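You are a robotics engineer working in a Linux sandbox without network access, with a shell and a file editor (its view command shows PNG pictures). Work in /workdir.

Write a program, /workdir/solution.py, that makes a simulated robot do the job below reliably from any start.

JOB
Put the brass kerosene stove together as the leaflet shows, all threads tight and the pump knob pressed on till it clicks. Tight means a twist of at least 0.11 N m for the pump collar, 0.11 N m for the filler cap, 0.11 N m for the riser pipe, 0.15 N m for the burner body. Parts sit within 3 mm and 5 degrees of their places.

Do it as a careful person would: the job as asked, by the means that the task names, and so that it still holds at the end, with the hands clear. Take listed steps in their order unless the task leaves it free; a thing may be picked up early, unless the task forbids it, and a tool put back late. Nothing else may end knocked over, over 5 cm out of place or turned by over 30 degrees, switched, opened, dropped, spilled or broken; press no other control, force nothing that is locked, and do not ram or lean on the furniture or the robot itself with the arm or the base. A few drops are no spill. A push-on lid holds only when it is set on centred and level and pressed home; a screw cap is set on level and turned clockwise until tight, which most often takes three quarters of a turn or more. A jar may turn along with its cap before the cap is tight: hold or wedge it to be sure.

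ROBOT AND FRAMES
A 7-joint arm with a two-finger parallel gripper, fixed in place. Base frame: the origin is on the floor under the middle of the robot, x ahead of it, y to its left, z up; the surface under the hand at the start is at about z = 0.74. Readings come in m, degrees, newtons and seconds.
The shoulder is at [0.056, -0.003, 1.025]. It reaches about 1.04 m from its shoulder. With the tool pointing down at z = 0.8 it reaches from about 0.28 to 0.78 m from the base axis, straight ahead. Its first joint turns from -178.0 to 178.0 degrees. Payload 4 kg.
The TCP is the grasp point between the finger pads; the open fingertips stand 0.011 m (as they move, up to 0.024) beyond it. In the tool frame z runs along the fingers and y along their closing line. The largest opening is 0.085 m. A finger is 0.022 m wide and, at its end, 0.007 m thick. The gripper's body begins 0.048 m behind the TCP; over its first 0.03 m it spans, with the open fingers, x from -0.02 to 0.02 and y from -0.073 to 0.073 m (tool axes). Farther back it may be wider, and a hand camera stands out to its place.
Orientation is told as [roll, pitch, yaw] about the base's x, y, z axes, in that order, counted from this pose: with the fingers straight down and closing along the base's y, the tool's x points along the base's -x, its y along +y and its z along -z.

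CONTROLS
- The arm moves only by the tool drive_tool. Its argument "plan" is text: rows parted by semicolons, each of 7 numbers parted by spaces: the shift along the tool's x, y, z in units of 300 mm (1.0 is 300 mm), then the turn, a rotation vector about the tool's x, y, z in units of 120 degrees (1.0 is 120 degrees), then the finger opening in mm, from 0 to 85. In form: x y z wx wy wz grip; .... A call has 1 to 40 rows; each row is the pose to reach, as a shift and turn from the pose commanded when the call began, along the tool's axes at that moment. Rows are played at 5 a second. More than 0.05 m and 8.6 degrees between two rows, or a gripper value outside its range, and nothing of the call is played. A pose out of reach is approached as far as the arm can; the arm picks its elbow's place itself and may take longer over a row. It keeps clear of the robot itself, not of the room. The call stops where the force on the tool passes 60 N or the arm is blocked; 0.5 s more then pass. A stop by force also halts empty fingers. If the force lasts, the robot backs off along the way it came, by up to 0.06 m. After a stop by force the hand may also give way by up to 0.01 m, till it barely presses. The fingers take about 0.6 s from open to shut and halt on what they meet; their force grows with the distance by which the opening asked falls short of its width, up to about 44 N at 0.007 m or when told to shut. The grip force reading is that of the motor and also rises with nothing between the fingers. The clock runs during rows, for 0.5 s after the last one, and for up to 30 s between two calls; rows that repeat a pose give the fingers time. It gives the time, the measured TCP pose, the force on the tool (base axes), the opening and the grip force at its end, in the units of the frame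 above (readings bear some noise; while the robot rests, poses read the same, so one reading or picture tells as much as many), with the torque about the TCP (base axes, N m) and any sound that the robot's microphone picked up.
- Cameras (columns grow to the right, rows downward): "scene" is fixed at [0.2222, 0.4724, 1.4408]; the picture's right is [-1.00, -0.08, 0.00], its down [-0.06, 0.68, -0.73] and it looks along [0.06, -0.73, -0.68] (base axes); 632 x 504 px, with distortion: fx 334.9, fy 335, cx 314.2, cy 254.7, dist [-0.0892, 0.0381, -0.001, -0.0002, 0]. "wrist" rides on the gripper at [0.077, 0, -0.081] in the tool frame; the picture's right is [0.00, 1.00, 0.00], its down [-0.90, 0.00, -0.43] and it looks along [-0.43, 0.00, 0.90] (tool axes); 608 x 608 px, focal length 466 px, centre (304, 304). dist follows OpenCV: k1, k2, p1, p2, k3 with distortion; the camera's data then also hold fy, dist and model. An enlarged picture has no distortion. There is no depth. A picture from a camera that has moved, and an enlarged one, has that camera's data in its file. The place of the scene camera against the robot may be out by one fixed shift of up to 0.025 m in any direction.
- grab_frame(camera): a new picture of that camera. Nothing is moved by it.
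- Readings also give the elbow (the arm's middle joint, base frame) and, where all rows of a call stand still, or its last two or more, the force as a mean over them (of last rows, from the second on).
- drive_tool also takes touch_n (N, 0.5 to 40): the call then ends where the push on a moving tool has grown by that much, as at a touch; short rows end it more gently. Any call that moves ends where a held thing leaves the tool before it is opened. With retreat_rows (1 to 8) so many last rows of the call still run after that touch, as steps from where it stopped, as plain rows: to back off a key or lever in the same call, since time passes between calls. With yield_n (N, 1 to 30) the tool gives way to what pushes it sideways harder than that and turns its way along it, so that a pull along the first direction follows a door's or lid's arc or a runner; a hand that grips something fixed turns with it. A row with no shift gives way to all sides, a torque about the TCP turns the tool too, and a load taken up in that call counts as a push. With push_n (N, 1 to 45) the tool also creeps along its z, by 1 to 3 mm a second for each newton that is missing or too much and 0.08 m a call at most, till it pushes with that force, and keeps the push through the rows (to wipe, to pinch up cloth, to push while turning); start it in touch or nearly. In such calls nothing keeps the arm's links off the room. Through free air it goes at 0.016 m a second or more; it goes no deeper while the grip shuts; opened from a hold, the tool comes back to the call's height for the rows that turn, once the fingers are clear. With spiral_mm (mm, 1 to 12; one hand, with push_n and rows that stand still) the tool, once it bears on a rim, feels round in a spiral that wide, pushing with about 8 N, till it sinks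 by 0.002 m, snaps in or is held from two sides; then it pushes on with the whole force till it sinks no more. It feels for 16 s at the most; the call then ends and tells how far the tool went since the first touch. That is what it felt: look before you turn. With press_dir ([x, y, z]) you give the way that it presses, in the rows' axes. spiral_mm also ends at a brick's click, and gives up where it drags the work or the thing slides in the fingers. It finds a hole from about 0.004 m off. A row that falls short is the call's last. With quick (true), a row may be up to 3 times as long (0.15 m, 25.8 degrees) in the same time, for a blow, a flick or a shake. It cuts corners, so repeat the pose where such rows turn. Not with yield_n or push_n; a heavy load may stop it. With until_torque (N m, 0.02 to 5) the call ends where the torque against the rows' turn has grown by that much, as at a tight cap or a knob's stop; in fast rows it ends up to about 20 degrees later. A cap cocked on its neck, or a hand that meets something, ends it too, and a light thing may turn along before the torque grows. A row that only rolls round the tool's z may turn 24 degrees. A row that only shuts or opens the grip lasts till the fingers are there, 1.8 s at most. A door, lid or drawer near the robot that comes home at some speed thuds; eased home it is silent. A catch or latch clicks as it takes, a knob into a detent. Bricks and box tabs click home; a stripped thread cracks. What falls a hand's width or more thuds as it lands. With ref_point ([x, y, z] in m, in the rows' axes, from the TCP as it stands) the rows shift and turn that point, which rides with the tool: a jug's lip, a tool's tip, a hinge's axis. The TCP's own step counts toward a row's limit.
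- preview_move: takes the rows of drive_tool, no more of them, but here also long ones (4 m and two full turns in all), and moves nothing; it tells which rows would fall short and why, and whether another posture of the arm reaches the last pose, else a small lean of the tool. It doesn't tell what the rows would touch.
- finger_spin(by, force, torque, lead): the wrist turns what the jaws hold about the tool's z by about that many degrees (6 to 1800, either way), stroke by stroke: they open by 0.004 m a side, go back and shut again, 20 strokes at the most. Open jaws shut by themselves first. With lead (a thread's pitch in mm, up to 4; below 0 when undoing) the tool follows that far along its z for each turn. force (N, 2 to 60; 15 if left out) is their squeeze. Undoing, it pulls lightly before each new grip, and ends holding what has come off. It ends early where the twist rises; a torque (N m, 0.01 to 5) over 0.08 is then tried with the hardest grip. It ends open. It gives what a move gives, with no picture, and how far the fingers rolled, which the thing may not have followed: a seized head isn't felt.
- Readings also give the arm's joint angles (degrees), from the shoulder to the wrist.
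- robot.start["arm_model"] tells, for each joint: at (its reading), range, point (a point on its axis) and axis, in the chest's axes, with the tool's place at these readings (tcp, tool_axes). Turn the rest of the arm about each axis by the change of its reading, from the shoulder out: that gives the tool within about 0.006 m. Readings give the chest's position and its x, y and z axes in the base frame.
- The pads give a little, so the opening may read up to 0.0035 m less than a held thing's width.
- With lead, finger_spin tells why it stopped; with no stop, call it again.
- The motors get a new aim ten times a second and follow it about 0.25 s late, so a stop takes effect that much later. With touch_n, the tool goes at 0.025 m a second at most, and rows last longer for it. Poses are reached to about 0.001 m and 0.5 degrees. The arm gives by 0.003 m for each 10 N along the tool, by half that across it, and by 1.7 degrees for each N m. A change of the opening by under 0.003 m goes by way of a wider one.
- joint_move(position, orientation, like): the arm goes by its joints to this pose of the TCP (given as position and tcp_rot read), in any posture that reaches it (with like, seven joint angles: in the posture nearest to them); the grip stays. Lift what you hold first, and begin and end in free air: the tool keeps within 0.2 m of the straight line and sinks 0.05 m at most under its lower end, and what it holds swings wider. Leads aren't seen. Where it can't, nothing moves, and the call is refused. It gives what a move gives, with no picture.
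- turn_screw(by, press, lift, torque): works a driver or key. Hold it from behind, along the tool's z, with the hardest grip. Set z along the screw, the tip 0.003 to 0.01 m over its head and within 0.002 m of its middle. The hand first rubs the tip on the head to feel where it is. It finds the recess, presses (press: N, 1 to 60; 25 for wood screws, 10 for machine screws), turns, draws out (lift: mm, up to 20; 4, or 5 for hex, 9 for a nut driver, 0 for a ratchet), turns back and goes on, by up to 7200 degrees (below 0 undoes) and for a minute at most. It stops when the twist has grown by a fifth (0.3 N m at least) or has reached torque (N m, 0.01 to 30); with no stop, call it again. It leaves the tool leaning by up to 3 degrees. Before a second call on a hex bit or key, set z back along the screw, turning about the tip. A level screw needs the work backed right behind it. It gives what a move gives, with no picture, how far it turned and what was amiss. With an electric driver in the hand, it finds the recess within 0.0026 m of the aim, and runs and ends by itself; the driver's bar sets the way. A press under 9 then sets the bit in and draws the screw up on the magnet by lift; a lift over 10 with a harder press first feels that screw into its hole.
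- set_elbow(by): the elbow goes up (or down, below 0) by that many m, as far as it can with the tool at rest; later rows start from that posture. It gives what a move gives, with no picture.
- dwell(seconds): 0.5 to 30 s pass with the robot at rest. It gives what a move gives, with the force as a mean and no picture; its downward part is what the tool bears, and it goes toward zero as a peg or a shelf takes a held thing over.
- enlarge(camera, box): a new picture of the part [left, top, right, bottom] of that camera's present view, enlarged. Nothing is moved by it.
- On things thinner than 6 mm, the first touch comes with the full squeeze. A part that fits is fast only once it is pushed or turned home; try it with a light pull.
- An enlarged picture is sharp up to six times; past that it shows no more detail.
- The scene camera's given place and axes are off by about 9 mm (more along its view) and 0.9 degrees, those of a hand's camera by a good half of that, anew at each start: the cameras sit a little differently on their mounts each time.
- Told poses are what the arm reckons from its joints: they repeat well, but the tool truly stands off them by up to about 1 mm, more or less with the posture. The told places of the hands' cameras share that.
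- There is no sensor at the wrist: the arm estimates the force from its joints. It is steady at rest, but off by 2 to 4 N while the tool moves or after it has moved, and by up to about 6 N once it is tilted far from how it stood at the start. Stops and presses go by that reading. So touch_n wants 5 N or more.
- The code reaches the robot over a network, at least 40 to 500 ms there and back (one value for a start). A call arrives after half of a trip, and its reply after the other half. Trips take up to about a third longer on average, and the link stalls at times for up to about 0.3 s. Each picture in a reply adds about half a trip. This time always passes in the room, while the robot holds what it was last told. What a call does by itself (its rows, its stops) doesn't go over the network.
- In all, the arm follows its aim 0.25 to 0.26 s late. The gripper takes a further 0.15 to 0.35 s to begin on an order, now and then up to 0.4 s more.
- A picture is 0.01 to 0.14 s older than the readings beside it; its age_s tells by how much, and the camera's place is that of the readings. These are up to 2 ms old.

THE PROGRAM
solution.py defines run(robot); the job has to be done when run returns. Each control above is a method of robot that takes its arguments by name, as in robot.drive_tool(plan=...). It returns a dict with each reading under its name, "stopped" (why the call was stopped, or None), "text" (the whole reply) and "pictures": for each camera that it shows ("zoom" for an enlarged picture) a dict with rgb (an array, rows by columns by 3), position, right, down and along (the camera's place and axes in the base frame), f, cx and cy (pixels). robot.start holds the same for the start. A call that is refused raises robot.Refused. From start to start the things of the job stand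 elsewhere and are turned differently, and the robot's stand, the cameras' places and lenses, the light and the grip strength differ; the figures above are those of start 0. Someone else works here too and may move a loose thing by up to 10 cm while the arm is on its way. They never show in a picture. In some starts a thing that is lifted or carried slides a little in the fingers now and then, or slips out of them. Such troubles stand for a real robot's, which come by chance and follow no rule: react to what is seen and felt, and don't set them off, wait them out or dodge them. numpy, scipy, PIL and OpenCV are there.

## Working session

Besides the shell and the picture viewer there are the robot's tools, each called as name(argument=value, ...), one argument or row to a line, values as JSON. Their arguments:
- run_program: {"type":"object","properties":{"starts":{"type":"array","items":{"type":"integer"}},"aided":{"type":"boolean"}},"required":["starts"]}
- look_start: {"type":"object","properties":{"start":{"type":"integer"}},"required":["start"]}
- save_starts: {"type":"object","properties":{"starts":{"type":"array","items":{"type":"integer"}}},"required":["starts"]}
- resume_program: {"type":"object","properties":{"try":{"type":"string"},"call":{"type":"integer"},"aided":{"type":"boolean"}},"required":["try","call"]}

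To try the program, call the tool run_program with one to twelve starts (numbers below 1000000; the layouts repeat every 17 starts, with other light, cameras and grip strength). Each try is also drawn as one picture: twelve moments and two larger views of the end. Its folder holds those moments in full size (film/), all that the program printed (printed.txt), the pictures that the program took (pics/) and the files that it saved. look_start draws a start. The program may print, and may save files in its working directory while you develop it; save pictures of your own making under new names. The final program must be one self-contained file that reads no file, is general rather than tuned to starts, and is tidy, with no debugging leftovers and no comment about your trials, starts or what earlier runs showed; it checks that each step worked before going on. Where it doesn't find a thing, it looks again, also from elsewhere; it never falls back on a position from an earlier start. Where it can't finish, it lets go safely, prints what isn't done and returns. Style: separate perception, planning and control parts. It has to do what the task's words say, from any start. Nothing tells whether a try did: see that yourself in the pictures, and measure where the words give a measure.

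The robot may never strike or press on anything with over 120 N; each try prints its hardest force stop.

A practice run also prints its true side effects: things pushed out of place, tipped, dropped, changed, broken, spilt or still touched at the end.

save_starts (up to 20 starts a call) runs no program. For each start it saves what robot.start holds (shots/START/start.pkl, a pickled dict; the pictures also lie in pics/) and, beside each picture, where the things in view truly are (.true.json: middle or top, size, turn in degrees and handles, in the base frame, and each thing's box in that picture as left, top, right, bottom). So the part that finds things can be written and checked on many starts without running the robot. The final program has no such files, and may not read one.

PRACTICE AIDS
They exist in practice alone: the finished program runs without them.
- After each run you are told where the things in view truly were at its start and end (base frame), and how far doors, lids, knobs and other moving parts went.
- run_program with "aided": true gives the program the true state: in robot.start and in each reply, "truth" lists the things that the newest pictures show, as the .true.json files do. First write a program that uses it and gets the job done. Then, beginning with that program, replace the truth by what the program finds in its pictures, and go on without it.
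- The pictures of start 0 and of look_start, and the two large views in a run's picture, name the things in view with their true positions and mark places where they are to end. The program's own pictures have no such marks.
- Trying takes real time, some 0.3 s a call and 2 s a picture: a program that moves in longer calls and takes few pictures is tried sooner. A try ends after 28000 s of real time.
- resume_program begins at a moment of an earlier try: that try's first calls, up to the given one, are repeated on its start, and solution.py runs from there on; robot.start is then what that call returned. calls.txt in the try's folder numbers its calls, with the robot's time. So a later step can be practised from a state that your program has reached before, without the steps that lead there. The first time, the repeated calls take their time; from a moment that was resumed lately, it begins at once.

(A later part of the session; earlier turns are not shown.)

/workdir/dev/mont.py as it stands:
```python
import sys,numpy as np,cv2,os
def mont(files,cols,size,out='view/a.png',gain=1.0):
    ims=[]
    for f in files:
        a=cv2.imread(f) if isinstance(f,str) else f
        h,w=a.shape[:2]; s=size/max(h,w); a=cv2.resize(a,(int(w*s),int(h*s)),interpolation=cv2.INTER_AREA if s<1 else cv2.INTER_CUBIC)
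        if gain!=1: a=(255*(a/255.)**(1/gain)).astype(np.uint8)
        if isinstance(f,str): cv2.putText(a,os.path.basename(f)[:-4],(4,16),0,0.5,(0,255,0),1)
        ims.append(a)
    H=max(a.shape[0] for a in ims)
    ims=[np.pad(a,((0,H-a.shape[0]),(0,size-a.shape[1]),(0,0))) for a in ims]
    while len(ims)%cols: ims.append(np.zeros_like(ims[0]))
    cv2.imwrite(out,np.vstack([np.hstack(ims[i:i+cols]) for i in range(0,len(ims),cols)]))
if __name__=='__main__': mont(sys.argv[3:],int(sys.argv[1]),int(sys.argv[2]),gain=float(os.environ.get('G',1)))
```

View /workdir/view/a.png

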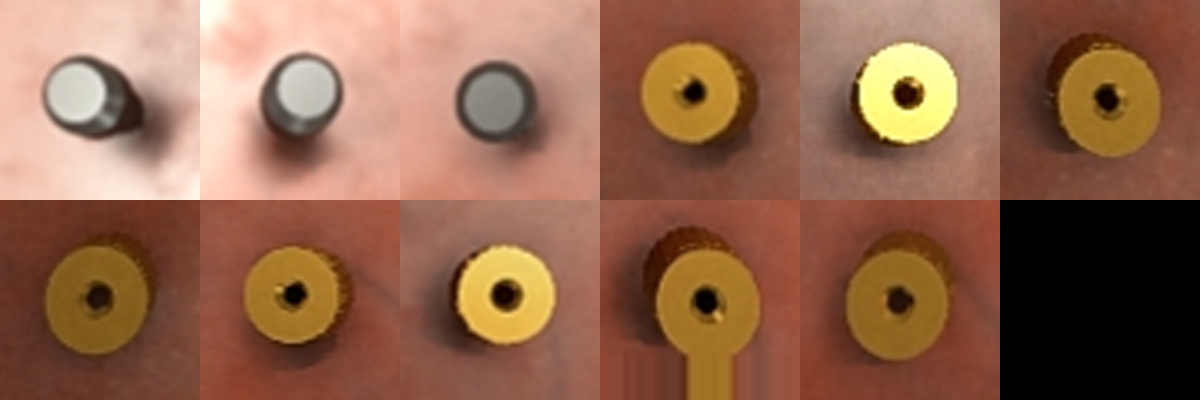

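```bash
cd /workdir && ls . src dev runs && wc -l src/* && cat src/00_head.py src/10_shapes.py src/20_models.py
```

```text
.:
dev
pics
runs
shots
solution.py
src
start0
view

dev:
M9.npy
a1.py
a2.py
a3.py
a4.py
a5.py
cal
cal9.npy
e1.py
e2.py
e3.py
e3lib.py
e4.py
e5.py
e6.py
e7.py
e8.py
g0.py
g1.py
g2.py
g3.py
lib0.py
mont.py
overview.py
sv.py
t.py

runs:
002_start1
003_start9
004_start9
005_start9
006_start9
007_start9
008_start9
009_start9
010_start9
011_start9
012_start9
013_start9
014_start170
014_start171
014_start172
014_start173
015_start170
015_start171
015_start172
015_start173
015_start174
015_start175
015_start176
015_start177
015_start178
016_start179
016_start180
016_start181
016_start182
016_start183
016_start184
016_start185
016_start186

src:
00_head.py
10_shapes.py
20_models.py
30_percept.py
35_search.py
36_locate.py
37_scene.py
   84 src/00_head.py
  106 src/10_shapes.py
  129 src/20_models.py
  215 src/30_percept.py
   65 src/35_search.py
   35 src/36_locate.py
   60 src/37_scene.py
  694 total
"""Puts the brass kerosene stove together in the leaflet's order, guided by the wrist camera.

Lengths are in mm, angles in degrees, and poses are 4 x 4 matrices in the robot's base frame.
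The parts of the file: geometry, models, perception, planning, control, and the job itself.
"""
import functools
import itertools
import math
from dataclasses import dataclass, field

import cv2
import numpy as np
from scipy.optimize import least_squares
from scipy.spatial.transform import Rotation

# ---------------------------------------------------------------------------- geometry

X, Y, Z = np.eye(3)


def frame(origin=(0, 0, 0), turn=(0, 0, 0)):
    """The pose at `origin`, turned by the rotation vector `turn`."""
    pose = np.eye(4)
    pose[:3, :3] = cv2.Rodrigues(np.radians(np.asarray(turn, float)))[0]
    pose[:3, 3] = origin
    return pose


def apply(pose, points):
    return np.asarray(points, float) @ pose[:3, :3].T + pose[:3, 3]


def inverse(pose):
    return np.linalg.inv(pose)


def origin(pose):
    return pose[:3, 3].copy()


def turn_of(pose):
    return Rotation.from_matrix(pose[:3, :3]).as_rotvec(degrees=True)


def shifted(pose, by):
    return frame(by) @ pose


def at_height(pose, z):
    return shifted(pose, (z - pose[2, 3]) * Z)


def length(vectors):
    return np.linalg.norm(vectors, axis=-1)


def unit(vectors):
    return vectors / np.maximum(length(vectors), 1e-12)[..., None]


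def polar(radius, angle, z=0.0):
    return np.array([radius * math.cos(math.radians(angle)), radius * math.sin(math.radians(angle)), z])


def bearing(vector):
    return math.degrees(math.atan2(vector[1], vector[0]))


def angle_between(a, b):
    return math.degrees(math.acos(np.clip(unit(a) @ unit(b), -1, 1)))


def wrap(angle):
    return (angle + 180) % 360 - 180


def hand_pose(tcp, heading, lean=0.0):
    """A tool pose: fingers down, the camera toward `heading`, the fingertips swung that way by `lean`."""
    return frame(tcp, heading * Z) @ frame(turn=-lean * Y) @ frame(turn=180 * X)


def heading_of(tool):
    return bearing(np.cross(Z, tool[:3, 1]))


def spread(start, end, step):
    """Evenly spaced points on a line, each in the middle of its stretch."""
    start, end = np.asarray(start, float), np.asarray(end, float)
    count = max(1, round(float(np.linalg.norm(end - start)) / step))
    return start + np.multiply.outer((np.arange(count) + 0.5) / count, end - start)


def circle(radius, z, step):
    """Points on a level circle round the z axis, with their tangents."""
    angles = spread(0, 2 * math.pi, min(step / max(radius, 0.1), 0.6))
    outward = np.stack([np.cos(angles), np.sin(angles), 0 * angles], 1)
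    return radius * outward + z * Z, np.cross(Z, outward)


def stacked(pairs):
    return [np.concatenate(column) for column in zip(*pairs)]


class Lathe:
    """A turned shape, given by its outline of (radius, height) corners."""

    def __init__(self, colour, *outline, pose=np.eye(4)):
        self.colour, self.outline, self.pose = colour, np.array(outline, float), pose
        runs = unit(np.diff(self.outline, axis=0))
        sharp = np.r_[True, (runs[1:] * runs[:-1]).sum(1) < 0.88, True] & (self.outline[:, 0] > 0)
        self.creases = np.unique(self.outline[sharp], axis=0)

    def edges(self, eye, step):
        """The creases and the silhouette as seen from `eye`: points and tangents."""
        found = [circle(r, z, step) for r, z in self.creases]
        for (r0, z0), (r1, z1) in itertools.pairwise(self.outline):
            if abs(z1 - z0) < step:
                continue
            cosine = (r0 + (eye[2] - z0) * (r1 - r0) / (z1 - z0)) / max(length(eye[:2]), 1e-6)
            if abs(cosine) < 1:
                for side in (-1, 1):
                    angle = bearing(eye) + side * math.degrees(math.acos(cosine))
                    start, end = polar(r0, angle, z0), polar(r1, angle, z1)
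                    points = spread(start, end, 2 * step)
                    found.append((points, np.tile(unit(end - start), (len(points), 1))))
        return stacked(found)

    def hides(self, points, eye):
        """Whether the shape stands between each point and the eye."""
        start, run = self.outline[:-1], np.diff(self.outline, axis=0)
        nz, nr = (unit(run) * (-1, 1)).T
        p, d = points.T[:, :, None], (eye - points).T[:, :, None]
        rest = nr * start[:, 0] + nz * (start[:, 1] - p[2])
        a = nr ** 2 * (d[0] ** 2 + d[1] ** 2) - (nz * d[2]) ** 2 + 1e-9
        b = nr ** 2 * (p[0] * d[0] + p[1] * d[1]) + rest * nz * d[2]
        square = b * b - a * (nr ** 2 * (p[0] ** 2 + p[1] ** 2) - rest ** 2)
        pierced = (nr == 0) | (square * length(eye - points)[:, None] ** 2 > 0.05 * a * a)
        hidden = np.zeros(len(points), bool)
        for side in (-1, 1):
            t = (side * np.sqrt(np.maximum(square, 0)) - b) / a
            hit = p + t * d
            out, up = np.hypot(hit[0], hit[1]) - start[:, 0], hit[2] - start[:, 1]
            along = up * nr - out * nz
            on_face = (np.abs(out * nr + up * nz) < 0.05) & (along >= 0) & (along <= length(run))
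            between = (t * length(eye - points)[:, None] > 0.3) & (t < 1)
            hidden |= (pierced & on_face & between).any(1)
        return hidden

    def skin(self, step):
        rings = [self.outline] + [spread(a, b, step) for a, b in itertools.pairwise(self.outline)
                                  if length(b - a) > step]
        return np.concatenate([circle(r, z, step)[0] for r, z in np.concatenate(rings)])


class Block:
    """A box between two opposite corners."""

    def __init__(self, colour, corner, opposite, pose=np.eye(4)):
        self.colour, self.pose = colour, pose
        self.low, self.high = np.sort(np.array([corner, opposite], float), axis=0)

    def edges(self, eye, step):
        corners = np.array(list(itertools.product(*zip(self.low, self.high))))
        lines = [(spread(a, b, step), unit(b - a)) for a, b in itertools.combinations(corners, 2)
                 if np.count_nonzero(a - b) == 1]
        return stacked((points, np.tile(along, (len(points), 1))) for points, along in lines)

    def hides(self, points, eye):
        ray = eye - points + 1e-9
        first, second = (self.low + 0.1 - points) / ray, (self.high - 0.1 - points) / ray
        return np.minimum(first, second).max(1).clip(0) < np.maximum(first, second).min(1).clip(None, 1)

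    def skin(self, step):
        axes = [np.linspace(a, b, math.ceil((b - a) / step) + 1) for a, b in zip(self.low, self.high)]
        points = np.stack(np.meshgrid(*axes), -1).reshape(-1, 3)
        return points[((points == self.low) | (points == self.high)).any(1)]

    def distance(self, points):
        """How far the points are from the box; below zero inside it."""
        out = np.maximum(self.low - points, points - self.high)
        return length(out.clip(0)) + out.max(-1).clip(None, 0)


def hidden_by(shapes, pose, points, eye):
    hidden = np.zeros(len(points), bool)
    for shape in shapes:
        back = inverse(pose @ shape.pose)
        hidden |= shape.hides(apply(back, points), apply(back, eye))
    return hidden


# ---------------------------------------------------------------------------- models

TABLE = 740.0
LEG_SITES = [polar(94, angle) for angle in (0, 120, -120)]
PUMP_SITE, FILLER_SITE = polar(58, 60), polar(58, -60)
PITCH, THREAD_DEPTH = 1.5, 4.5


@dataclass(eq=False)
class Thing:
    """A rigid thing. Standing upright, its own frame has z up and its origin under its middle."""
    name: str
    shapes: list
    period: float = 0        # the turn about z after which it looks the same; 0 for a round thing
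    probes: tuple = None     # points on it and beside it, where its outline from above won't do
    pose: np.ndarray = None  # None while it isn't known where it is

    def __post_init__(self):
        self.radius, self.height = length(self.skin()[:, :2]).max(), self.skin()[:, 2].max()
        self.extent = math.hypot(self.radius, self.height / 2)

    @functools.cache
    def skin(self, step=3.0):
        return np.concatenate([apply(shape.pose, shape.skin(step)) for shape in self.shapes])

    def middle(self, pose=None):
        return apply(self.pose if pose is None else pose, self.height / 2 * Z)

    def top(self, pose=None):
        return apply(self.pose if pose is None else pose, self.height * Z)


@dataclass(eq=False, kw_only=True)
class Part(Thing):
    seat: np.ndarray         # where its foot belongs, in the tank's frame
    entry: float             # how far above its seat it first meets its counterpart
    grip: np.ndarray         # the middle of where the pads hold it, in its own frame
    width: float             # its width there
    depth: float             # how far below the grip the fingertips may reach
    twist: float = 0         # the torque that its thread gets, N m
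    peg: tuple = None        # where its foot stands in the peg block


def make_tank():
    def tube(site, outer, bore, foot, top):
        return Lathe("brass", (outer, foot), (outer, top), (bore + 1.5, top), (bore, top - 1.5), (bore, foot),
                     (0, foot), pose=frame(site))

    body = Lathe("brass", (0, 4), (80, 4), (80, 30), (82.3, 34), (80, 35), (80, 52), (74, 64), (0, 73))
    return Thing("tank", [body, tube(0 * Z, 12.5, 6.8, 72, 82), tube(PUMP_SITE, 11.5, 8.4, 67, 125),
                          tube(FILLER_SITE, 11.5, 7, 67, 86), *(tube(site, 9.5, 5.3, 8, 60) for site in LEG_SITES)],
                 period=360)


def make_peg_block():
    return Thing("peg block", [Block("wood", (-115, -25, 0), (115, 25, 48))], period=180)


def make_leaflet():
    slope = frame((0, -76, 0), 60 * X)

    def border(out):
        corners = [(-210 - out, 120, 0), (-210 - out, -out, 0), (210 + out, -out, 0), (210 + out, 120, 0)]
        return apply(slope, np.concatenate([spread(a, b, 20) for a, b in itertools.pairwise(corners)]))

    return Thing("leaflet", [Block("paper", (-210, 0, -0.3), (210, 305, 0), slope)], 360, (border(-14), border(14)))


def make_parts():
    """The stove's parts in the leaflet's order."""
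    cap = (11.8, 10.5), (11.8, 1.5), (13.3, 0), (15.2, 0), (15, 16)
    filler = [Lathe("brass", (0, 10.5), *cap, (8, 18.7)), Lathe("red", (8, 19.5), (0, 19.5))]
    riser = Lathe("brass", (0, 0), (6, 0), (6, 10), (12, 10), (12, 32), (7, 32), (7, 44.5), (12, 44.5),
                  (12, 47.5), (5, 47.5), (5, 62), (4, 63), (0, 63))
    rod = [Lathe("steel", (3, 14), (3, 87), (2.2, 88), (0, 88)),
           Lathe("brass", (3, 35), (7.8, 35), (7.8, 38), (3, 38)),
           Lathe("red", (0, 0), (6.5, 0), (7.8, 1.5), (7.8, 14), (3, 14))]
    collar = Lathe("brass", (3.5, 12.5), (5.4, 10.5), *cap, (5.4, 16), (3.5, 14), (3.5, 12.5))
    cup = Lathe("brass", (5.4, 1), (6.4, 0), (24, 0), (27, 15), (23.5, 15), (20.5, 3), (6.2, 3), (5.4, 2), (5.4, 1))
    burner = Lathe("brass", (0, 13), (5.3, 13), (5.3, 1.2), (6.5, 0), (9, 0), (9, 15), (17, 22), (18.6, 22),
                   (18.6, 34), (7.5, 34), (7.5, 41), (6.2, 43), (0, 43))
    thimble = Lathe("steel", (0, 12), (8, 12), (8, 1.5), (9.5, 0), (12, 0), (12, 14), (9, 16), (0, 16))
    flame_cap = Lathe("dark", (0, 18), (12.7, 18), (12.7, 1.5), (14.2, 0), (17, 0), (17, 20), (11, 22.5), (0, 23.5))
    shield = Lathe("blue", (27.5, 0), (30.5, 0), (30.5, 50), (27.5, 50), (27.5, 11), (23.5, 11), (23.5, 8),
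                   (27.5, 8), (27.5, 0))
    knob = Lathe("dark", (0, 12), (3.2, 12), (3.2, 1.5), (4.7, 0), (8.5, 0), (8.5, 11), (13, 15.5), (13, 23),
                 (9, 27), (0, 27))
    leg = Lathe("steel", (0, 0), (4, 0), (5, 1.5), (5, 164), (3.2, 164), (3.2, 173), (1.2, 178), (0, 178))
    ring = [Lathe("dark", (74, 0), (86, 0), (86, 4), (74, 4), (74, 0)),
            *(Lathe("dark", (4, 2), (6, 0), (11, 0), (11, 12), (4, 12), (4, 2), pose=frame(s)) for s in LEG_SITES),
            *(Block("dark", (-86, -2.5, 4), (-46, 2.5, 20), frame(turn=angle * Z)) for angle in (0, 120, -120))]
    return [
        Part("filler cap", filler, seat=FILLER_SITE + 76 * Z, entry=10, grip=9 * Z, width=30, depth=6, twist=0.22),
        Part("riser pipe", [riser], seat=72 * Z, entry=10, grip=38 * Z, width=24.5, depth=18, twist=0.22,
             peg=(-90, 0, 38)),
        Part("pump rod", rod, seat=PUMP_SITE + 69 * Z, entry=56, grip=78 * Z, width=6, depth=10, peg=(-45, 0, 6)),
        Part("pump collar", [collar], seat=PUMP_SITE + 115 * Z, entry=32, grip=9 * Z, width=30, depth=6, twist=0.22),
        Part("spirit cup", [cup], seat=119.5 * Z, entry=15.5, grip=13 * Z, width=54, depth=10),
        Part("burner body", [burner], seat=122.5 * Z, entry=12.5, grip=28 * Z, width=37.5, depth=9, twist=0.28),
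        Part("burner thimble", [thimble], seat=156.5 * Z, entry=9, grip=9 * Z, width=24, depth=6.5),
        Part("flame cap", [flame_cap], seat=156.5 * Z, entry=16, grip=13 * Z, width=34, depth=9),
        Part("wind shield", [shield], seat=126.5 * Z, entry=8, grip=40 * Z, width=61, depth=12),
        Part("pump knob", [knob], seat=PUMP_SITE + 145 * Z, entry=12, grip=19 * Z, width=26, depth=9),
        *(Part("stove leg", [leg], seat=site + 22 * Z, entry=38, grip=154 * Z, width=10, depth=11, peg=(45 * i, 0, 6))
          for i, site in enumerate(LEG_SITES)),
        Part("pan ring", ring, 120, seat=186 * Z, entry=14, grip=np.array([-58, 0, 13]), width=5, depth=8),
    ]


def fingertip(opening):
    """How far the fingertips stand beyond the TCP."""
    return np.interp(opening, (5, 30, 55, 70, 85), (24.1, 23.3, 19.7, 16.0, 10.7))


def finger_blocks(opening):
    half, tip = opening / 2, fingertip(opening)
    return [Block("dark", (-11, side * half, tip - top), (11, side * (half + thick), tip - bottom))
            for side in (-1, 1) for thick, bottom, top in ((8, 0, 16), (15, 16, 50))]


def hand_blocks(opening):
    """The fingers, their linkage, the gripper's body and the cameras, in the tool's frame."""
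    wide = max(opening / 2 + 31, 62)
    boxes = (((-20, -wide, -100), (20, wide, fingertip(opening) - 45)), ((-40, -40, -320), (40, 40, -100)),
             ((-53, -17, -125), (-30, 17, -80)), ((62, -20, -120), (97, 20, -80)),
             ((38, -20, -145), (70, 20, -105)), ((0, -45, -170), (75, 45, -145)))
    return finger_blocks(opening) + [Block("dark", *box) for box in boxes]
```

```bash
cd /workdir && cat src/30_percept.py src/35_search.py src/36_locate.py src/37_scene.py
```

```text
# ---------------------------------------------------------------------------- perception

def ramp(values, zero, one):
    return np.clip((values - zero) / (one - zero), 0, 1)


def sample(image, pixels, outside=0.0):
    """Reads the image at an array of (column, row) places, between pixels too."""
    grid = pixels.astype(np.float32).reshape(len(pixels), -1, 2)
    values = cv2.remap(image, grid, None, cv2.INTER_LINEAR, borderValue=(outside,) * 4)
    return values.reshape(pixels.shape[:-1] + image.shape[2:])


class View:
    """A picture of the wrist camera. `mount` is the camera's true pose against its told one, shared by all views."""

    def __init__(self, picture, mount, tool, opening):
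        self.rgb = np.asarray(picture["rgb"])
        self.log = np.log(self.rgb.astype(np.float32) + 8)
        self.focal = picture["f"]
        self.centre = np.array([picture["cx"], picture["cy"]]) - 0.5
        self.told = frame(1000 * np.array(picture["position"]))
        axes = np.transpose([picture["right"], picture["down"], picture["along"]])
        self.told[:3, :3] = Rotation.from_matrix(axes).as_matrix()
        self.mount, self.tool, self.opening = mount, tool, opening
        self.cache = {}

    @property
    def pose(self):
        return self.told @ self.mount

    def project(self, points):
        local = apply(inverse(self.pose), points)
        return self.focal * local[..., :2] / local[..., 2:].clip(1) + self.centre

    def pixel_size(self, point):
        return max(apply(inverse(self.pose), point)[2], 50) / self.focal

    def shows(self, points):
        """Whether the points are in the picture and not behind the fingers."""
        pixels = self.project(points)
        inside = ((pixels > 3) & (pixels < np.array(self.rgb.shape[1::-1]) - 4)).all(1)
        inside[inside] = ~hidden_by(finger_blocks(self.opening), self.tool, points[inside], origin(self.pose))
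        return inside

    def smooth(self, blur):
        if ("smooth", blur) not in self.cache:
            self.cache["smooth", blur] = cv2.GaussianBlur(self.log, (0, 0), blur)
        return self.cache["smooth", blur]

    def edge_field(self, blur):
        """Per pixel: cosine and sine of twice the edge normal's angle, scaled by how clear the edge is."""
        if ("edges", blur) not in self.cache:
            gx, gy = (cv2.Sobel(self.smooth(blur), -1, dx, 1 - dx) for dx in (1, 0))
            xx, yy, xy = (gx * gx).sum(2), (gy * gy).sum(2), (gx * gy).sum(2)
            floor = 6 * np.median(xx + yy) + (0.25 / blur) ** 2
            self.cache["edges", blur] = np.dstack([xx - yy, 2 * xy]) / (xx + yy + floor)[..., None]
        return self.cache["edges", blur]

    def likeness(self, colour):
        """How much each pixel looks like that material, from 0 to 1; not a number on the fingers."""
        if colour not in self.cache:
            red, green, blue = np.moveaxis(self.smooth(1), 2, 0)
            self.cache[colour] = COLOURS[colour](red - green, green - blue, np.exp(green)).astype(np.float32)
            for pad in finger_blocks(self.opening):
                outline = cv2.convexHull(self.project(apply(self.tool, pad.skin(50))).astype(np.int32))
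                cv2.fillConvexPoly(self.cache[colour], outline, math.nan)
        return self.cache[colour]


def greyness(warm, yellow):
    return ramp(np.hypot(warm - 0.04, 0.7 * (yellow - 0.08)), 0.26, 0.12)


COLOURS = {
    "red": lambda warm, yellow, light: ramp(warm - 1.3 * yellow.clip(None, 0.3), 0.0, 0.1),
    "brass": lambda warm, yellow, light: np.maximum(ramp(yellow - 1.6 * warm.clip(0.12), 0.0, 0.15),
                                                    ramp(light, 230, 250)),
    "wood": lambda warm, yellow, light: ramp(np.hypot(warm - 0.28, 0.7 * (yellow - 0.42)), 0.17, 0.09),
    "dark": lambda warm, yellow, light: greyness(warm, yellow) * ramp(light, 170, 110),
    "steel": lambda warm, yellow, light: greyness(warm, yellow) * ramp(light, 55, 100),
    "paper": lambda warm, yellow, light: ramp(warm - yellow, 0.03, -0.03) * ramp(light, 70, 120),
    "blue": lambda warm, yellow, light: ramp(warm + yellow, -0.1, -0.4),
}


def in_sight(points, thing, pose, view, others):
    """Which of the points on the thing are hidden neither by itself nor by the others."""
    seen = view.shows(points)
    eye = origin(view.pose)
    seen[seen] = ~hidden_by(thing.shapes, pose, points[seen], eye)
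    for other in others:
        if other is not thing:
            to_middle = other.middle() - eye
            near = seen & (length(np.cross(unit(points - eye), to_middle)) < other.extent)
            if near.any():
                seen[near] = ~hidden_by(other.shapes, other.pose, points[near], eye)
    return seen


def visible_edges(thing, pose, view, others=(), spacing=5.0):
    """The thing's edge points and tangents, in its own frame, that the view would show at that pose."""
    step = spacing * view.pixel_size(thing.middle(pose))
    found = []
    for shape in thing.shapes:
        points, tangents = shape.edges(origin(inverse(pose @ shape.pose) @ view.pose), step)
        found.append((apply(shape.pose, points), tangents @ shape.pose[:3, :3].T))
    points, tangents = stacked(found)
    seen = in_sight(apply(pose, points), thing, pose, view, others)
    return points[seen], tangents[seen]


def edge_pixels(view, pose, points, tangents):
    """Where edge points fall in the picture, and the edges' normals there."""
    pixels = view.project(apply(pose, points))
    along = unit(view.project(apply(pose, points + 0.1 * tangents)) - pixels)
    return pixels, along[:, ::-1] * (1, -1)


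def edge_match(thing, pose, view, others=(), shifts=np.zeros((1, 3)), grain=0.3):
    """For each shift of the pose: the summed agreement of the model's edges with the picture; and their number."""
    blur = max(1, round(0.7 * grain / view.pixel_size(thing.middle(pose))))
    points, tangents = visible_edges(thing, pose, view, others, 2 + 2 * blur)
    if len(points) == 0:
        return np.zeros(len(shifts)), 0
    nx, ny = edge_pixels(view, pose, points, tangents)[1].T
    found = sample(view.edge_field(blur), view.project(apply(pose, points) + shifts[:, None]))
    return found[..., 0] @ (nx * nx - ny * ny) + found[..., 1] @ (2 * nx * ny), len(points)


def support(thing, pose, views, others=(), shifts=np.zeros((1, 3)), grain=0.3):
    """How well the pictures bear out the model at each shift of the pose, from 0 to 1."""
    sums, counts = zip(*(edge_match(thing, pose, view, others, shifts, grain) for view in views))
    return sum(sums) / (sum(counts) + 10)


def merit(thing, pose, views, others=()):
    """The edges' support, cut down where one of the thing's colours is missing."""
    found = {}
    for view in views:
        for shape in thing.shapes:
            points = apply(pose @ shape.pose, shape.skin(max(2.5, thing.radius / 10)))
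            points = points[in_sight(points, thing, pose, view, others)]
            if len(points):
                found.setdefault(shape.colour, []).extend(sample(view.likeness(shape.colour), view.project(points)))
    shares = [np.nansum(values) / (np.isfinite(values).sum() + 1) for values in found.values() if len(values) > 8]
    return support(thing, pose, views, others)[0] * ramp(min(shares, default=0), 0.05, 0.3)


def best_shift(thing, poses, views, reach, grain, others=(), plane=(X, Y)):
    """The best of the poses when each may shift in the plane by up to `reach`."""
    steps = np.arange(-round(reach / grain), round(reach / grain) + 1) * grain
    shifts = np.array([(a, b) for a in steps for b in steps if math.hypot(a, b) <= reach + grain / 2]) @ plane
    scores = np.array([support(thing, pose, views, others, shifts, grain) for pose in poses])
    which, shift = np.unravel_index(scores.argmax(), scores.shape)
    return shifted(poses[which], shifts[shift])


def edge_offsets(view, pixels, normals, reach):
    """Along each normal: the way to the likeliest edge within `reach` pixels, and how clear that edge is."""
    steps = np.arange(-math.ceil(2 * reach) - 3, math.ceil(2 * reach) + 4) / 2
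    line = sample(view.smooth(1), pixels[:, None] + normals[:, None] * steps[:, None], np.nan)
    slope = np.nan_to_num(length(line[:, 4:] - line[:, :-4]))
    before, here, after, steps = slope[:, :-2], slope[:, 1:-1], slope[:, 2:], steps[3:-3]
    merit = ((here > before) & (here >= after)) * np.sqrt(here) * np.exp(-(steps / reach) ** 2)
    best = np.arange(len(pixels)), merit.argmax(1)
    bend = np.minimum(before[best] - 2 * here[best] + after[best], -1e-9)
    offsets = steps[best[1]] + (0.25 * (before[best] - after[best]) / bend).clip(-0.5, 0.5)
    field_there = sample(view.edge_field(1), pixels + normals * offsets[:, None])
    nx, ny = normals.T
    clear = field_there[:, 0] * (nx * nx - ny * ny) + field_there[:, 1] * 2 * nx * ny
    return offsets, ramp(clear, 0.15, 0.7) * (merit[best] > 0)


def twist_columns(points, pulls, about):
    """How a shift and a turn in the frame `about` move each point along its pull."""
    axes = about[:3, :3]
    return np.hstack([pulls @ axes, np.radians(np.cross(points - origin(about), pulls) @ axes)])


def refine(thing, pose, views, play, others=(), reach=1.5, pivot=None, mount_play=(0,) * 6):
    """Fits the model's edges to those in the pictures and returns the better pose.

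    `play` tells how far the pose may be off: three shifts and three turns in the frame `pivot`
    (the thing's own by default). With `mount_play` the camera's mount is corrected as well.
    """
    play = np.array([*play, *mount_play], float)
    pivot = np.eye(4) if pivot is None else inverse(pose) @ pivot
    total = np.zeros(12)
    for turn, part in enumerate((1, 1, 0.7, 0.5, 0.4, 0.3, 0.2, 0.2, 0.2)):
        if turn in (0, 4):
            edges = [visible_edges(thing, pose, view, others) for view in views]
        normal, right = np.eye(12), -total
        for view, (points, tangents) in zip(views, edges):
            if len(points) == 0:
                continue
            world = apply(pose, points)
            span = max(1.5, part * reach / view.pixel_size(world.mean(0)))
            pixels, normals = edge_pixels(view, pose, points, tangents)
            offsets, weights = edge_offsets(view, pixels, normals, span)
            weights = weights / (1 + (3 * offsets / span) ** 2) / (2 * span) ** 2
            local = apply(inverse(view.pose), world)
            pulls = np.column_stack([normals, -(normals * local[:, :2]).sum(1) / local[:, 2]])
            pulls = pulls * view.focal / local[:, 2:] @ view.pose[:3, :3].T
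            rows = np.hstack([twist_columns(world, pulls, pose @ pivot),
                              -twist_columns(world, pulls, view.pose)]) * play
            normal, right = normal + rows.T * weights @ rows, right + rows.T * weights @ offsets
        step = np.linalg.solve(normal, right)
        total += step
        step *= play
        pose = pose @ pivot @ frame(step[:3], step[3:6]) @ inverse(pivot)
        views[0].mount[:] = views[0].mount @ frame(step[6:9], step[9:])
    return pose


class ColourMap:
    """What several pictures say together about the materials in the room above a part of the table."""
    CELL, STOREY = 4.0, 10.0

    def __init__(self, views, centre, reach):
        steps = np.arange(-reach, reach + 1, self.CELL)
        self.places = np.dstack([*np.meshgrid(centre[0] + steps, centre[1] + steps), np.zeros((len(steps),) * 2)])
        self.views, self.layers = views, {}

    def layer(self, colour, storey):
        if (colour, storey) not in self.layers:
            points = self.places + (TABLE + storey * self.STOREY) * Z
            seen = np.array([sample(view.likeness(colour), view.project(points), np.nan) for view in self.views])
            self.layers[colour, storey] = np.nansum(seen, 0) / (np.isfinite(seen).sum(0) + 0.1).astype(np.float32)
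        return self.layers[colour, storey]

    def share(self, colour, probes):
        """For each place: the share of the probe points that have that colour, were the thing there."""
        total = 0
        for x, y, z in probes:
            layer = self.layer(colour, round((z - TABLE) / self.STOREY))
            move = np.float32([[1, 0, -x / self.CELL], [0, 1, -y / self.CELL]])
            total = total + cv2.warpAffine(layer, move, layer.shape, flags=cv2.INTER_NEAREST)
        return total / len(probes)

    def spots(self, thing, rest, angles, count, taken=()):
        """The likeliest poses: where the thing's colour lies in its shape, with the red table round it."""
        on, beside = probes_of(thing, rest)
        headings = [frame(turn=angle * Z) for angle in angles]
        scores = np.array([self.share(thing.shapes[0].colour, apply(heading, on))
                           * self.share("red", apply(heading, beside)) for heading in headings])
        best = scores.max(0)
        for other in taken:
            cells = (apply(other.pose, other.skin())[:, :2] - self.places[0, 0, :2]) / self.CELL
            cv2.fillConvexPoly(best, cv2.convexHull(cells.round().astype(np.int32)), 0)
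        for _ in range(count):
            cell = np.unravel_index(best.argmax(), best.shape)
            if best[cell] < 0.08:
                return
            yield shifted(headings[scores[:, cell[0], cell[1]].argmax()] @ rest, self.places[cell])
            cv2.circle(best, cell[::-1], 6, 0, -1)


def probes_of(thing, pose, count=32):
    """Points on the thing's top, and points just beside it, as seen from above."""
    if thing.probes:
        return [apply(pose, points) for points in thing.probes]
    skin = apply(pose, thing.skin())
    corner = skin[:, :2].min(0) - 20
    columns, rows = ((skin[:, :2] - corner) / 2).round().astype(int).T
    top = np.zeros((rows.max() + 11, columns.max() + 11), np.float32)
    np.maximum.at(top, (rows, columns), skin[:, 2])

    def grown(cells):
        return cv2.dilate(top, cv2.getStructuringElement(cv2.MORPH_ELLIPSE, (2 * cells + 1,) * 2))

    def chosen(heights):
        cells = np.argwhere(heights > 0)
        cells = cells[(np.arange(count) * 0.618 % 1 * len(cells)).astype(int)]
        return np.column_stack([cells[:, ::-1] * 2 + corner, heights[tuple(cells.T)]])

    inside = cv2.erode(grown(2), cv2.getStructuringElement(cv2.MORPH_ELLIPSE, (5, 5)))
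    return chosen(inside), chosen(grown(6) * (grown(4) == 0))


def turns(pose, angles):
    """The pose turned about the vertical through its origin by each angle."""
    return [frame(origin(pose), angle * Z) @ shifted(pose, -origin(pose)) for angle in angles]


def sight_tank(tank, guess, view, angles):
    """The tank's pose as one view has it, while the camera's mount is still unknown: support and pose."""
    body = Thing("body", tank.shapes[:1])
    pose = best_shift(body, [shifted(guess, z * Z) for z in range(-20, 21, 5)], [view], 24, 2)
    pose = best_shift(tank, turns(pose, angles), [view], 4, 2)
    for reach in (4, 2):
        pose = refine(tank, pose, [view], (5, 5, 8, 0.5, 0.5, 3), reach=reach)
    return support(tank, pose, [view])[0], pose


def calibrate(tank, sightings):
    """Sets the camera's mount so that all the (view, pose) sightings agree; returns the tank's pose."""
    views, marks = [view for view, _ in sightings], tank.skin(30)
    seen = [view.project(apply(pose, marks)) for view, pose in sightings]
    first = sightings[0][1]

    def settle(x):
        views[0].mount[:] = frame(x[:3], x[3:6] / 10)
        return frame((first[0, 3] + x[6], first[1, 3] + x[7], TABLE), (bearing(first[:3, 0]) + x[8]) * Z)

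    def misses(x):
        world = apply(settle(x), marks)
        return np.concatenate([x, *((view.project(world) - at).ravel() for view, at in zip(views, seen))])

    pose = settle(least_squares(misses, np.zeros(9), loss="soft_l1").x)
    for reach in (2, 1):
        pose = refine(tank, pose, views, (5, 5, 0, 0, 0, 2), reach=reach, mount_play=(4, 4, 4, 0.5, 0.5, 0.5))
    return pose


class Scene:
    """Where the things are, kept up to date from pictures."""
    FOUND = 0.45

    def __init__(self):
        self.tank, self.block, self.leaflet, self.parts = make_tank(), make_peg_block(), make_leaflet(), make_parts()
        self.pegged = [part for part in self.parts if part.peg]
        self.mounted = []

    def named(self, name):
        return [part for part in self.parts if part.name == name]

    def known(self, *without):
        return [thing for thing in (self.tank, self.block, self.leaflet, *self.parts)
                if thing.pose is not None and thing not in without]

    def loose(self):
        """The things that lie on the table by themselves, the largest first."""
        parts = [part for part in self.parts if part not in self.pegged + self.mounted]
        return [self.leaflet, self.block, *sorted(parts, key=lambda part: -part.radius)]

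    def obstacles(self, *without):
        return np.concatenate([apply(thing.pose, thing.skin(8 if thing.period else 4))
                               for thing in self.known(*without)])

    def put(self, thing, pose):
        """Notes a thing's pose; what stands on it goes along."""
        if thing is self.tank and thing.pose is not None:
            for part in self.mounted:
                part.pose = pose @ inverse(thing.pose) @ part.pose
        if thing is self.block:
            for part in self.pegged:
                part.pose = pose @ frame(part.peg)
        thing.pose = pose

    def find(self, thing, colours):
        """Looks for the thing all over the colour map; tells whether it was found."""
        others = [other for other in self.known(thing) if thing is not self.block or other not in self.pegged]
        angles = np.arange(0, max(thing.period, 1), 5)
        coarse = max(1.0, thing.radius / 100)
        best, found = self.FOUND, None
        for pose in colours.spots(thing, frame(TABLE * Z), angles, 4 if thing.period else 10, others):
            views = [view for view in colours.views if view.shows(apply(pose, thing.skin(20))).mean() > 0.3]
            if not views:
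                continue
            poses = turns(pose, range(-5, 6) if thing.period else [0])
            pose = best_shift(thing, poses, views, 8 * coarse, 1.4 * coarse, others)
            pose = refine(thing, pose, views, (3, 3, 0, 0, 0, 2 * bool(thing.period)), others, reach=2 * coarse)
            score = merit(thing, pose, views, others)
            if score > best:
                best, found = score, pose
        if found is None:
            return False
        if thing is self.block and self.pegged:
            found = max(turns(found, (0, 180)), key=lambda pose: sum(
                support(part, pose @ frame(part.peg), colours.views, grain=1.5)[0] for part in self.pegged))
        self.put(thing, found)
        return True
```

```bash
cd /workdir && cat dev/e8.py dev/t.py dev/sv.py dev/a3.py
```

```text
import pickle
SH=np.array([60.,0,1025]); LA,LB,LC=421,314,310
def ik(T):
    w=apply(T,-LC*Z)-SH; d=length(w)
    j1=bearing(w); j4=180-math.degrees(math.acos((LA**2+LB**2-d*d)/(2*LA*LB)))
    j2=angle_between(w,Z)-math.degrees(math.acos((LA**2+d*d-LB**2)/(2*LA*d)))
    M=inverse(frame(turn=j1*Z)@frame(turn=(j2+j4)*Y))@T@frame(turn=180*Z)
    a,b,c=Rotation.from_matrix(M[:3,:3]).as_euler('ZYZ',degrees=True)
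    if abs(a)>90: a,b,c=a+180,-b,c+180
    return np.array([j1,j2,0,j4,wrap(-a),b,wrap(-c)])
def fk(q):
    T=frame(SH)
    for (a,b),L in zip(((q[0],q[1]),(-q[2],q[3]),(-q[4],q[5])),(LA,LB,LC)): T=T@frame(turn=a*Z)@frame(turn=b*Y)@frame(L*Z)
    return T@frame(turn=(180-q[6])*Z)
R0=np.diag([-1.,1,-1])
def run(robot):
    S=[robot.start]; shots=[]
    def pose():
        T=frame(np.array(S[0]['position'])*1000); T[:3,:3]=Rotation.from_euler('xyz',S[0]['tcp_rot'],degrees=True).as_matrix()@R0; return T
    def jm(T,q,k=0):
        try:
            S[0]=robot.joint_move(position=(origin(T)/1000).tolist(),orientation=Rotation.from_matrix(T[:3,:3]@R0).as_euler('xyz',degrees=True).tolist(),like=q.tolist())
            e=np.array(S[0]['joint angles'])-q
            if np.abs(e).max()>6 or S[0]['stopped']: print(np.round(q),np.round(e),S[0]['stopped'])
        except robot.Refused as e:
            print('refused',S[0]['joint angles'],np.round(q),k)
            if k==0: jm(T,q,1)
            if k==1:
                m=(np.array(S[0]['joint angles'])+q)/2; jm(fk(m),m,3); jm(T,q,2)
    def go(T):
        q0=np.array(S[0]['joint angles']); q1=ik(T); n=math.ceil(np.abs(q1-q0)[:6].max()/45)
        lo=min(fk(q0+(q1-q0)*f)[2,3] for f in np.linspace(0,1,20))
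        if n>1: print('hops',n,'low',round(lo),'far',round(max(length(fk(q0+(q1-q0)*f)[:2,3]) for f in np.linspace(0,1,20))))
        for i in range(1,n): q=q0+(q1-q0)*i/n; jm(fk(q),q)
        jm(T,q1)
    dz=1150-pose()[2,3]
    S[0]=robot.drive_tool(plan=';'.join(f'0 0 {-dz/300*i/4} 0 0 0 85' for i in range(1,5)))
    for az,r,lean in [(a,380,25) for a in (-60,-22,16,54,92)]+[(a,580,35) for a in (85,57,29,1,-27,-55)]:
        go(hand_pose(SH+polar(r,az,125),az,lean))
        g=robot.grab_frame(camera='wrist')
        shots.append(dict(pic=g['pictures']['wrist'],tool=pose(),w=S[0]['grip_width'],truth=g.get('truth')))
    pickle.dump(shots,open('survey.pkl','wb'))
import glob,sys,json,pickle,time,os
sys.path.append('/workdir/dev')
exec(''.join(open(f).read() for f in sorted(glob.glob('/workdir/src/*.py'))))
from sv import survey,truth
from mont import mont
np.set_printoptions(precision=2,suppress=True,linewidth=170)
def old(run,n,mount,kind=None):
    f=glob.glob(f'/workdir/runs/{run}_start9/pics/{n:03d}_*.png')[0]
    d=json.load(open(f.replace('.png','.json'))); d['rgb']=cv2.imread(f)[:,:,::-1].copy()
    s=[s for s in pickle.load(open(f'/workdir/runs/{run}_start9/shots.pkl','rb')) if np.allclose(s['pic']['position'],d['position'],atol=2e-4)]
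    T=np.eye(4); w=85
    if s: T[:3,:3]=s[0]['R']; T[:3,3]=s[0]['p']*1000; w=s[0].get('w',.085)*1000
    return View(d,mount,T,w)
def draw(view,items,others=(),k=1,gamma=1.4,crop=False,spacing=5):
    im=(255*(view.rgb[:,:,::-1]/255.)**(1/gamma)).astype(np.uint8); im=cv2.resize(im,None,fx=k,fy=k,interpolation=cv2.INTER_CUBIC); U=[]
    for t,pose in items:
        p,_=visible_edges(t,pose,view,others,spacing)
        for u in (view.project(apply(pose,p))+.5)*k-.5:
            cv2.circle(im,tuple((u*16).round().astype(int)),14,(0,255,0),-1,cv2.LINE_AA,4); U.append(u)
    if crop and U:
        U=np.array(U); c=(U.min(0)+U.max(0))/2; h=int(np.ptp(U,axis=0).max()*0.6+8); im=cv2.getRectSubPix(im,(2*h,2*h),tuple(c.round()-.5))
    return im
def corners(t,obs,shapes=None,R=2.0,zs=True,others=()):
    """obs: [(view,pose)]; best (r,z) per crease"""
    for si,sh in enumerate(t.shapes):
        if not isinstance(sh,Lathe) or (shapes and si not in shapes): continue
        out=[]
        for r,z in sh.creases:
            dr,dz=np.meshgrid(np.arange(-R,R+.01,.05),np.arange(-R*2,R*2+.01,.1) if zs else [0.]); dr=dr.ravel(); dz=dz.ravel(); sc=0; n=0
            for v,pose in obs:
                T=pose@sh.pose; p,tg=circle(r,z,r/10); w=apply(T,p); ok=v.shows(w)&~hidden_by(t.shapes,pose,w,origin(v.pose))
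                if not ok.any(): continue
                p,tg=p[ok],tg[ok]; nn=edge_pixels(v,T,p,tg)[1]; o=np.cross(tg,Z)
                u=v.project(apply(T,p+o*dr[:,None,None]+Z*dz[:,None,None]))
                g=length(sample(v.smooth(1),u+nn*.7)-sample(v.smooth(1),u-nn*.7)); sc=sc+np.sqrt(g).sum(1); n+=len(p)
            if n: k=np.argmax(sc); out.append(f'({r:g},{z:g})->({r+dr[k]:.2f},{z+dz[k]:.1f}) {sc[k]/n:.2f}')
        print(t.name,si,' '.join(out))
import pickle,glob,numpy as np
def survey(k):
    return pickle.load(open(glob.glob(f'/workdir/runs/01[56]_start{170+k}/survey.pkl')[0],'rb'))
def truth(S):
    T={}
    for s in S:
        for t in s['truth'] or []: T[(t['name'],tuple(np.round(t['centre'],2)))]=t
    return list(T.values())
exec(open('/workdir/dev/t.py').read())
m0=merit; LOG=[]
def merit(t,p,*a): s=m0(t,p,*a); LOG.append((s,p)); return s
for k in map(int,sys.argv[1:]):
    sc=Scene(); S=survey(k); TR={t['name']:t for t in truth(S)}; t0=time.time()
    M,p=np.load(f'dev/cal/{k}.npy'); V=[View(s['pic'],M,s['tool'],s['w']*1000) for s in S]; sc.tank.pose=p
    cm=ColourMap(V,origin(p),560); out=f'{k:2d}'
    for t in sc.loose():
        LOG.clear(); sc.find(t,cm); n=t.name
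        R=[(s,length(origin(p)[:2]-np.array(TR[n]['centre'][:2])*1000) if n in TR else 0) for s,p in LOG]
        lim={'leaflet':26,'pan ring':13}.get(n,7); g=max([r[0] for r in R if r[1]<lim],default=0); b=max([r[0] for r in R if r[1]>=lim],default=0)
        out+=f' {n.split()[0][:1]+n.split()[-1][:3]} {g*100:2.0f}{">" if g>b else "!!"}{b*100:2.0f}'
    r=sc.named('riser pipe')[0]
    print(out,r.pose is not None and round(length(origin(r.pose)[:2]-np.array(TR['riser pipe']['centre'][:2])*1000)),round(time.time()-t0))
```

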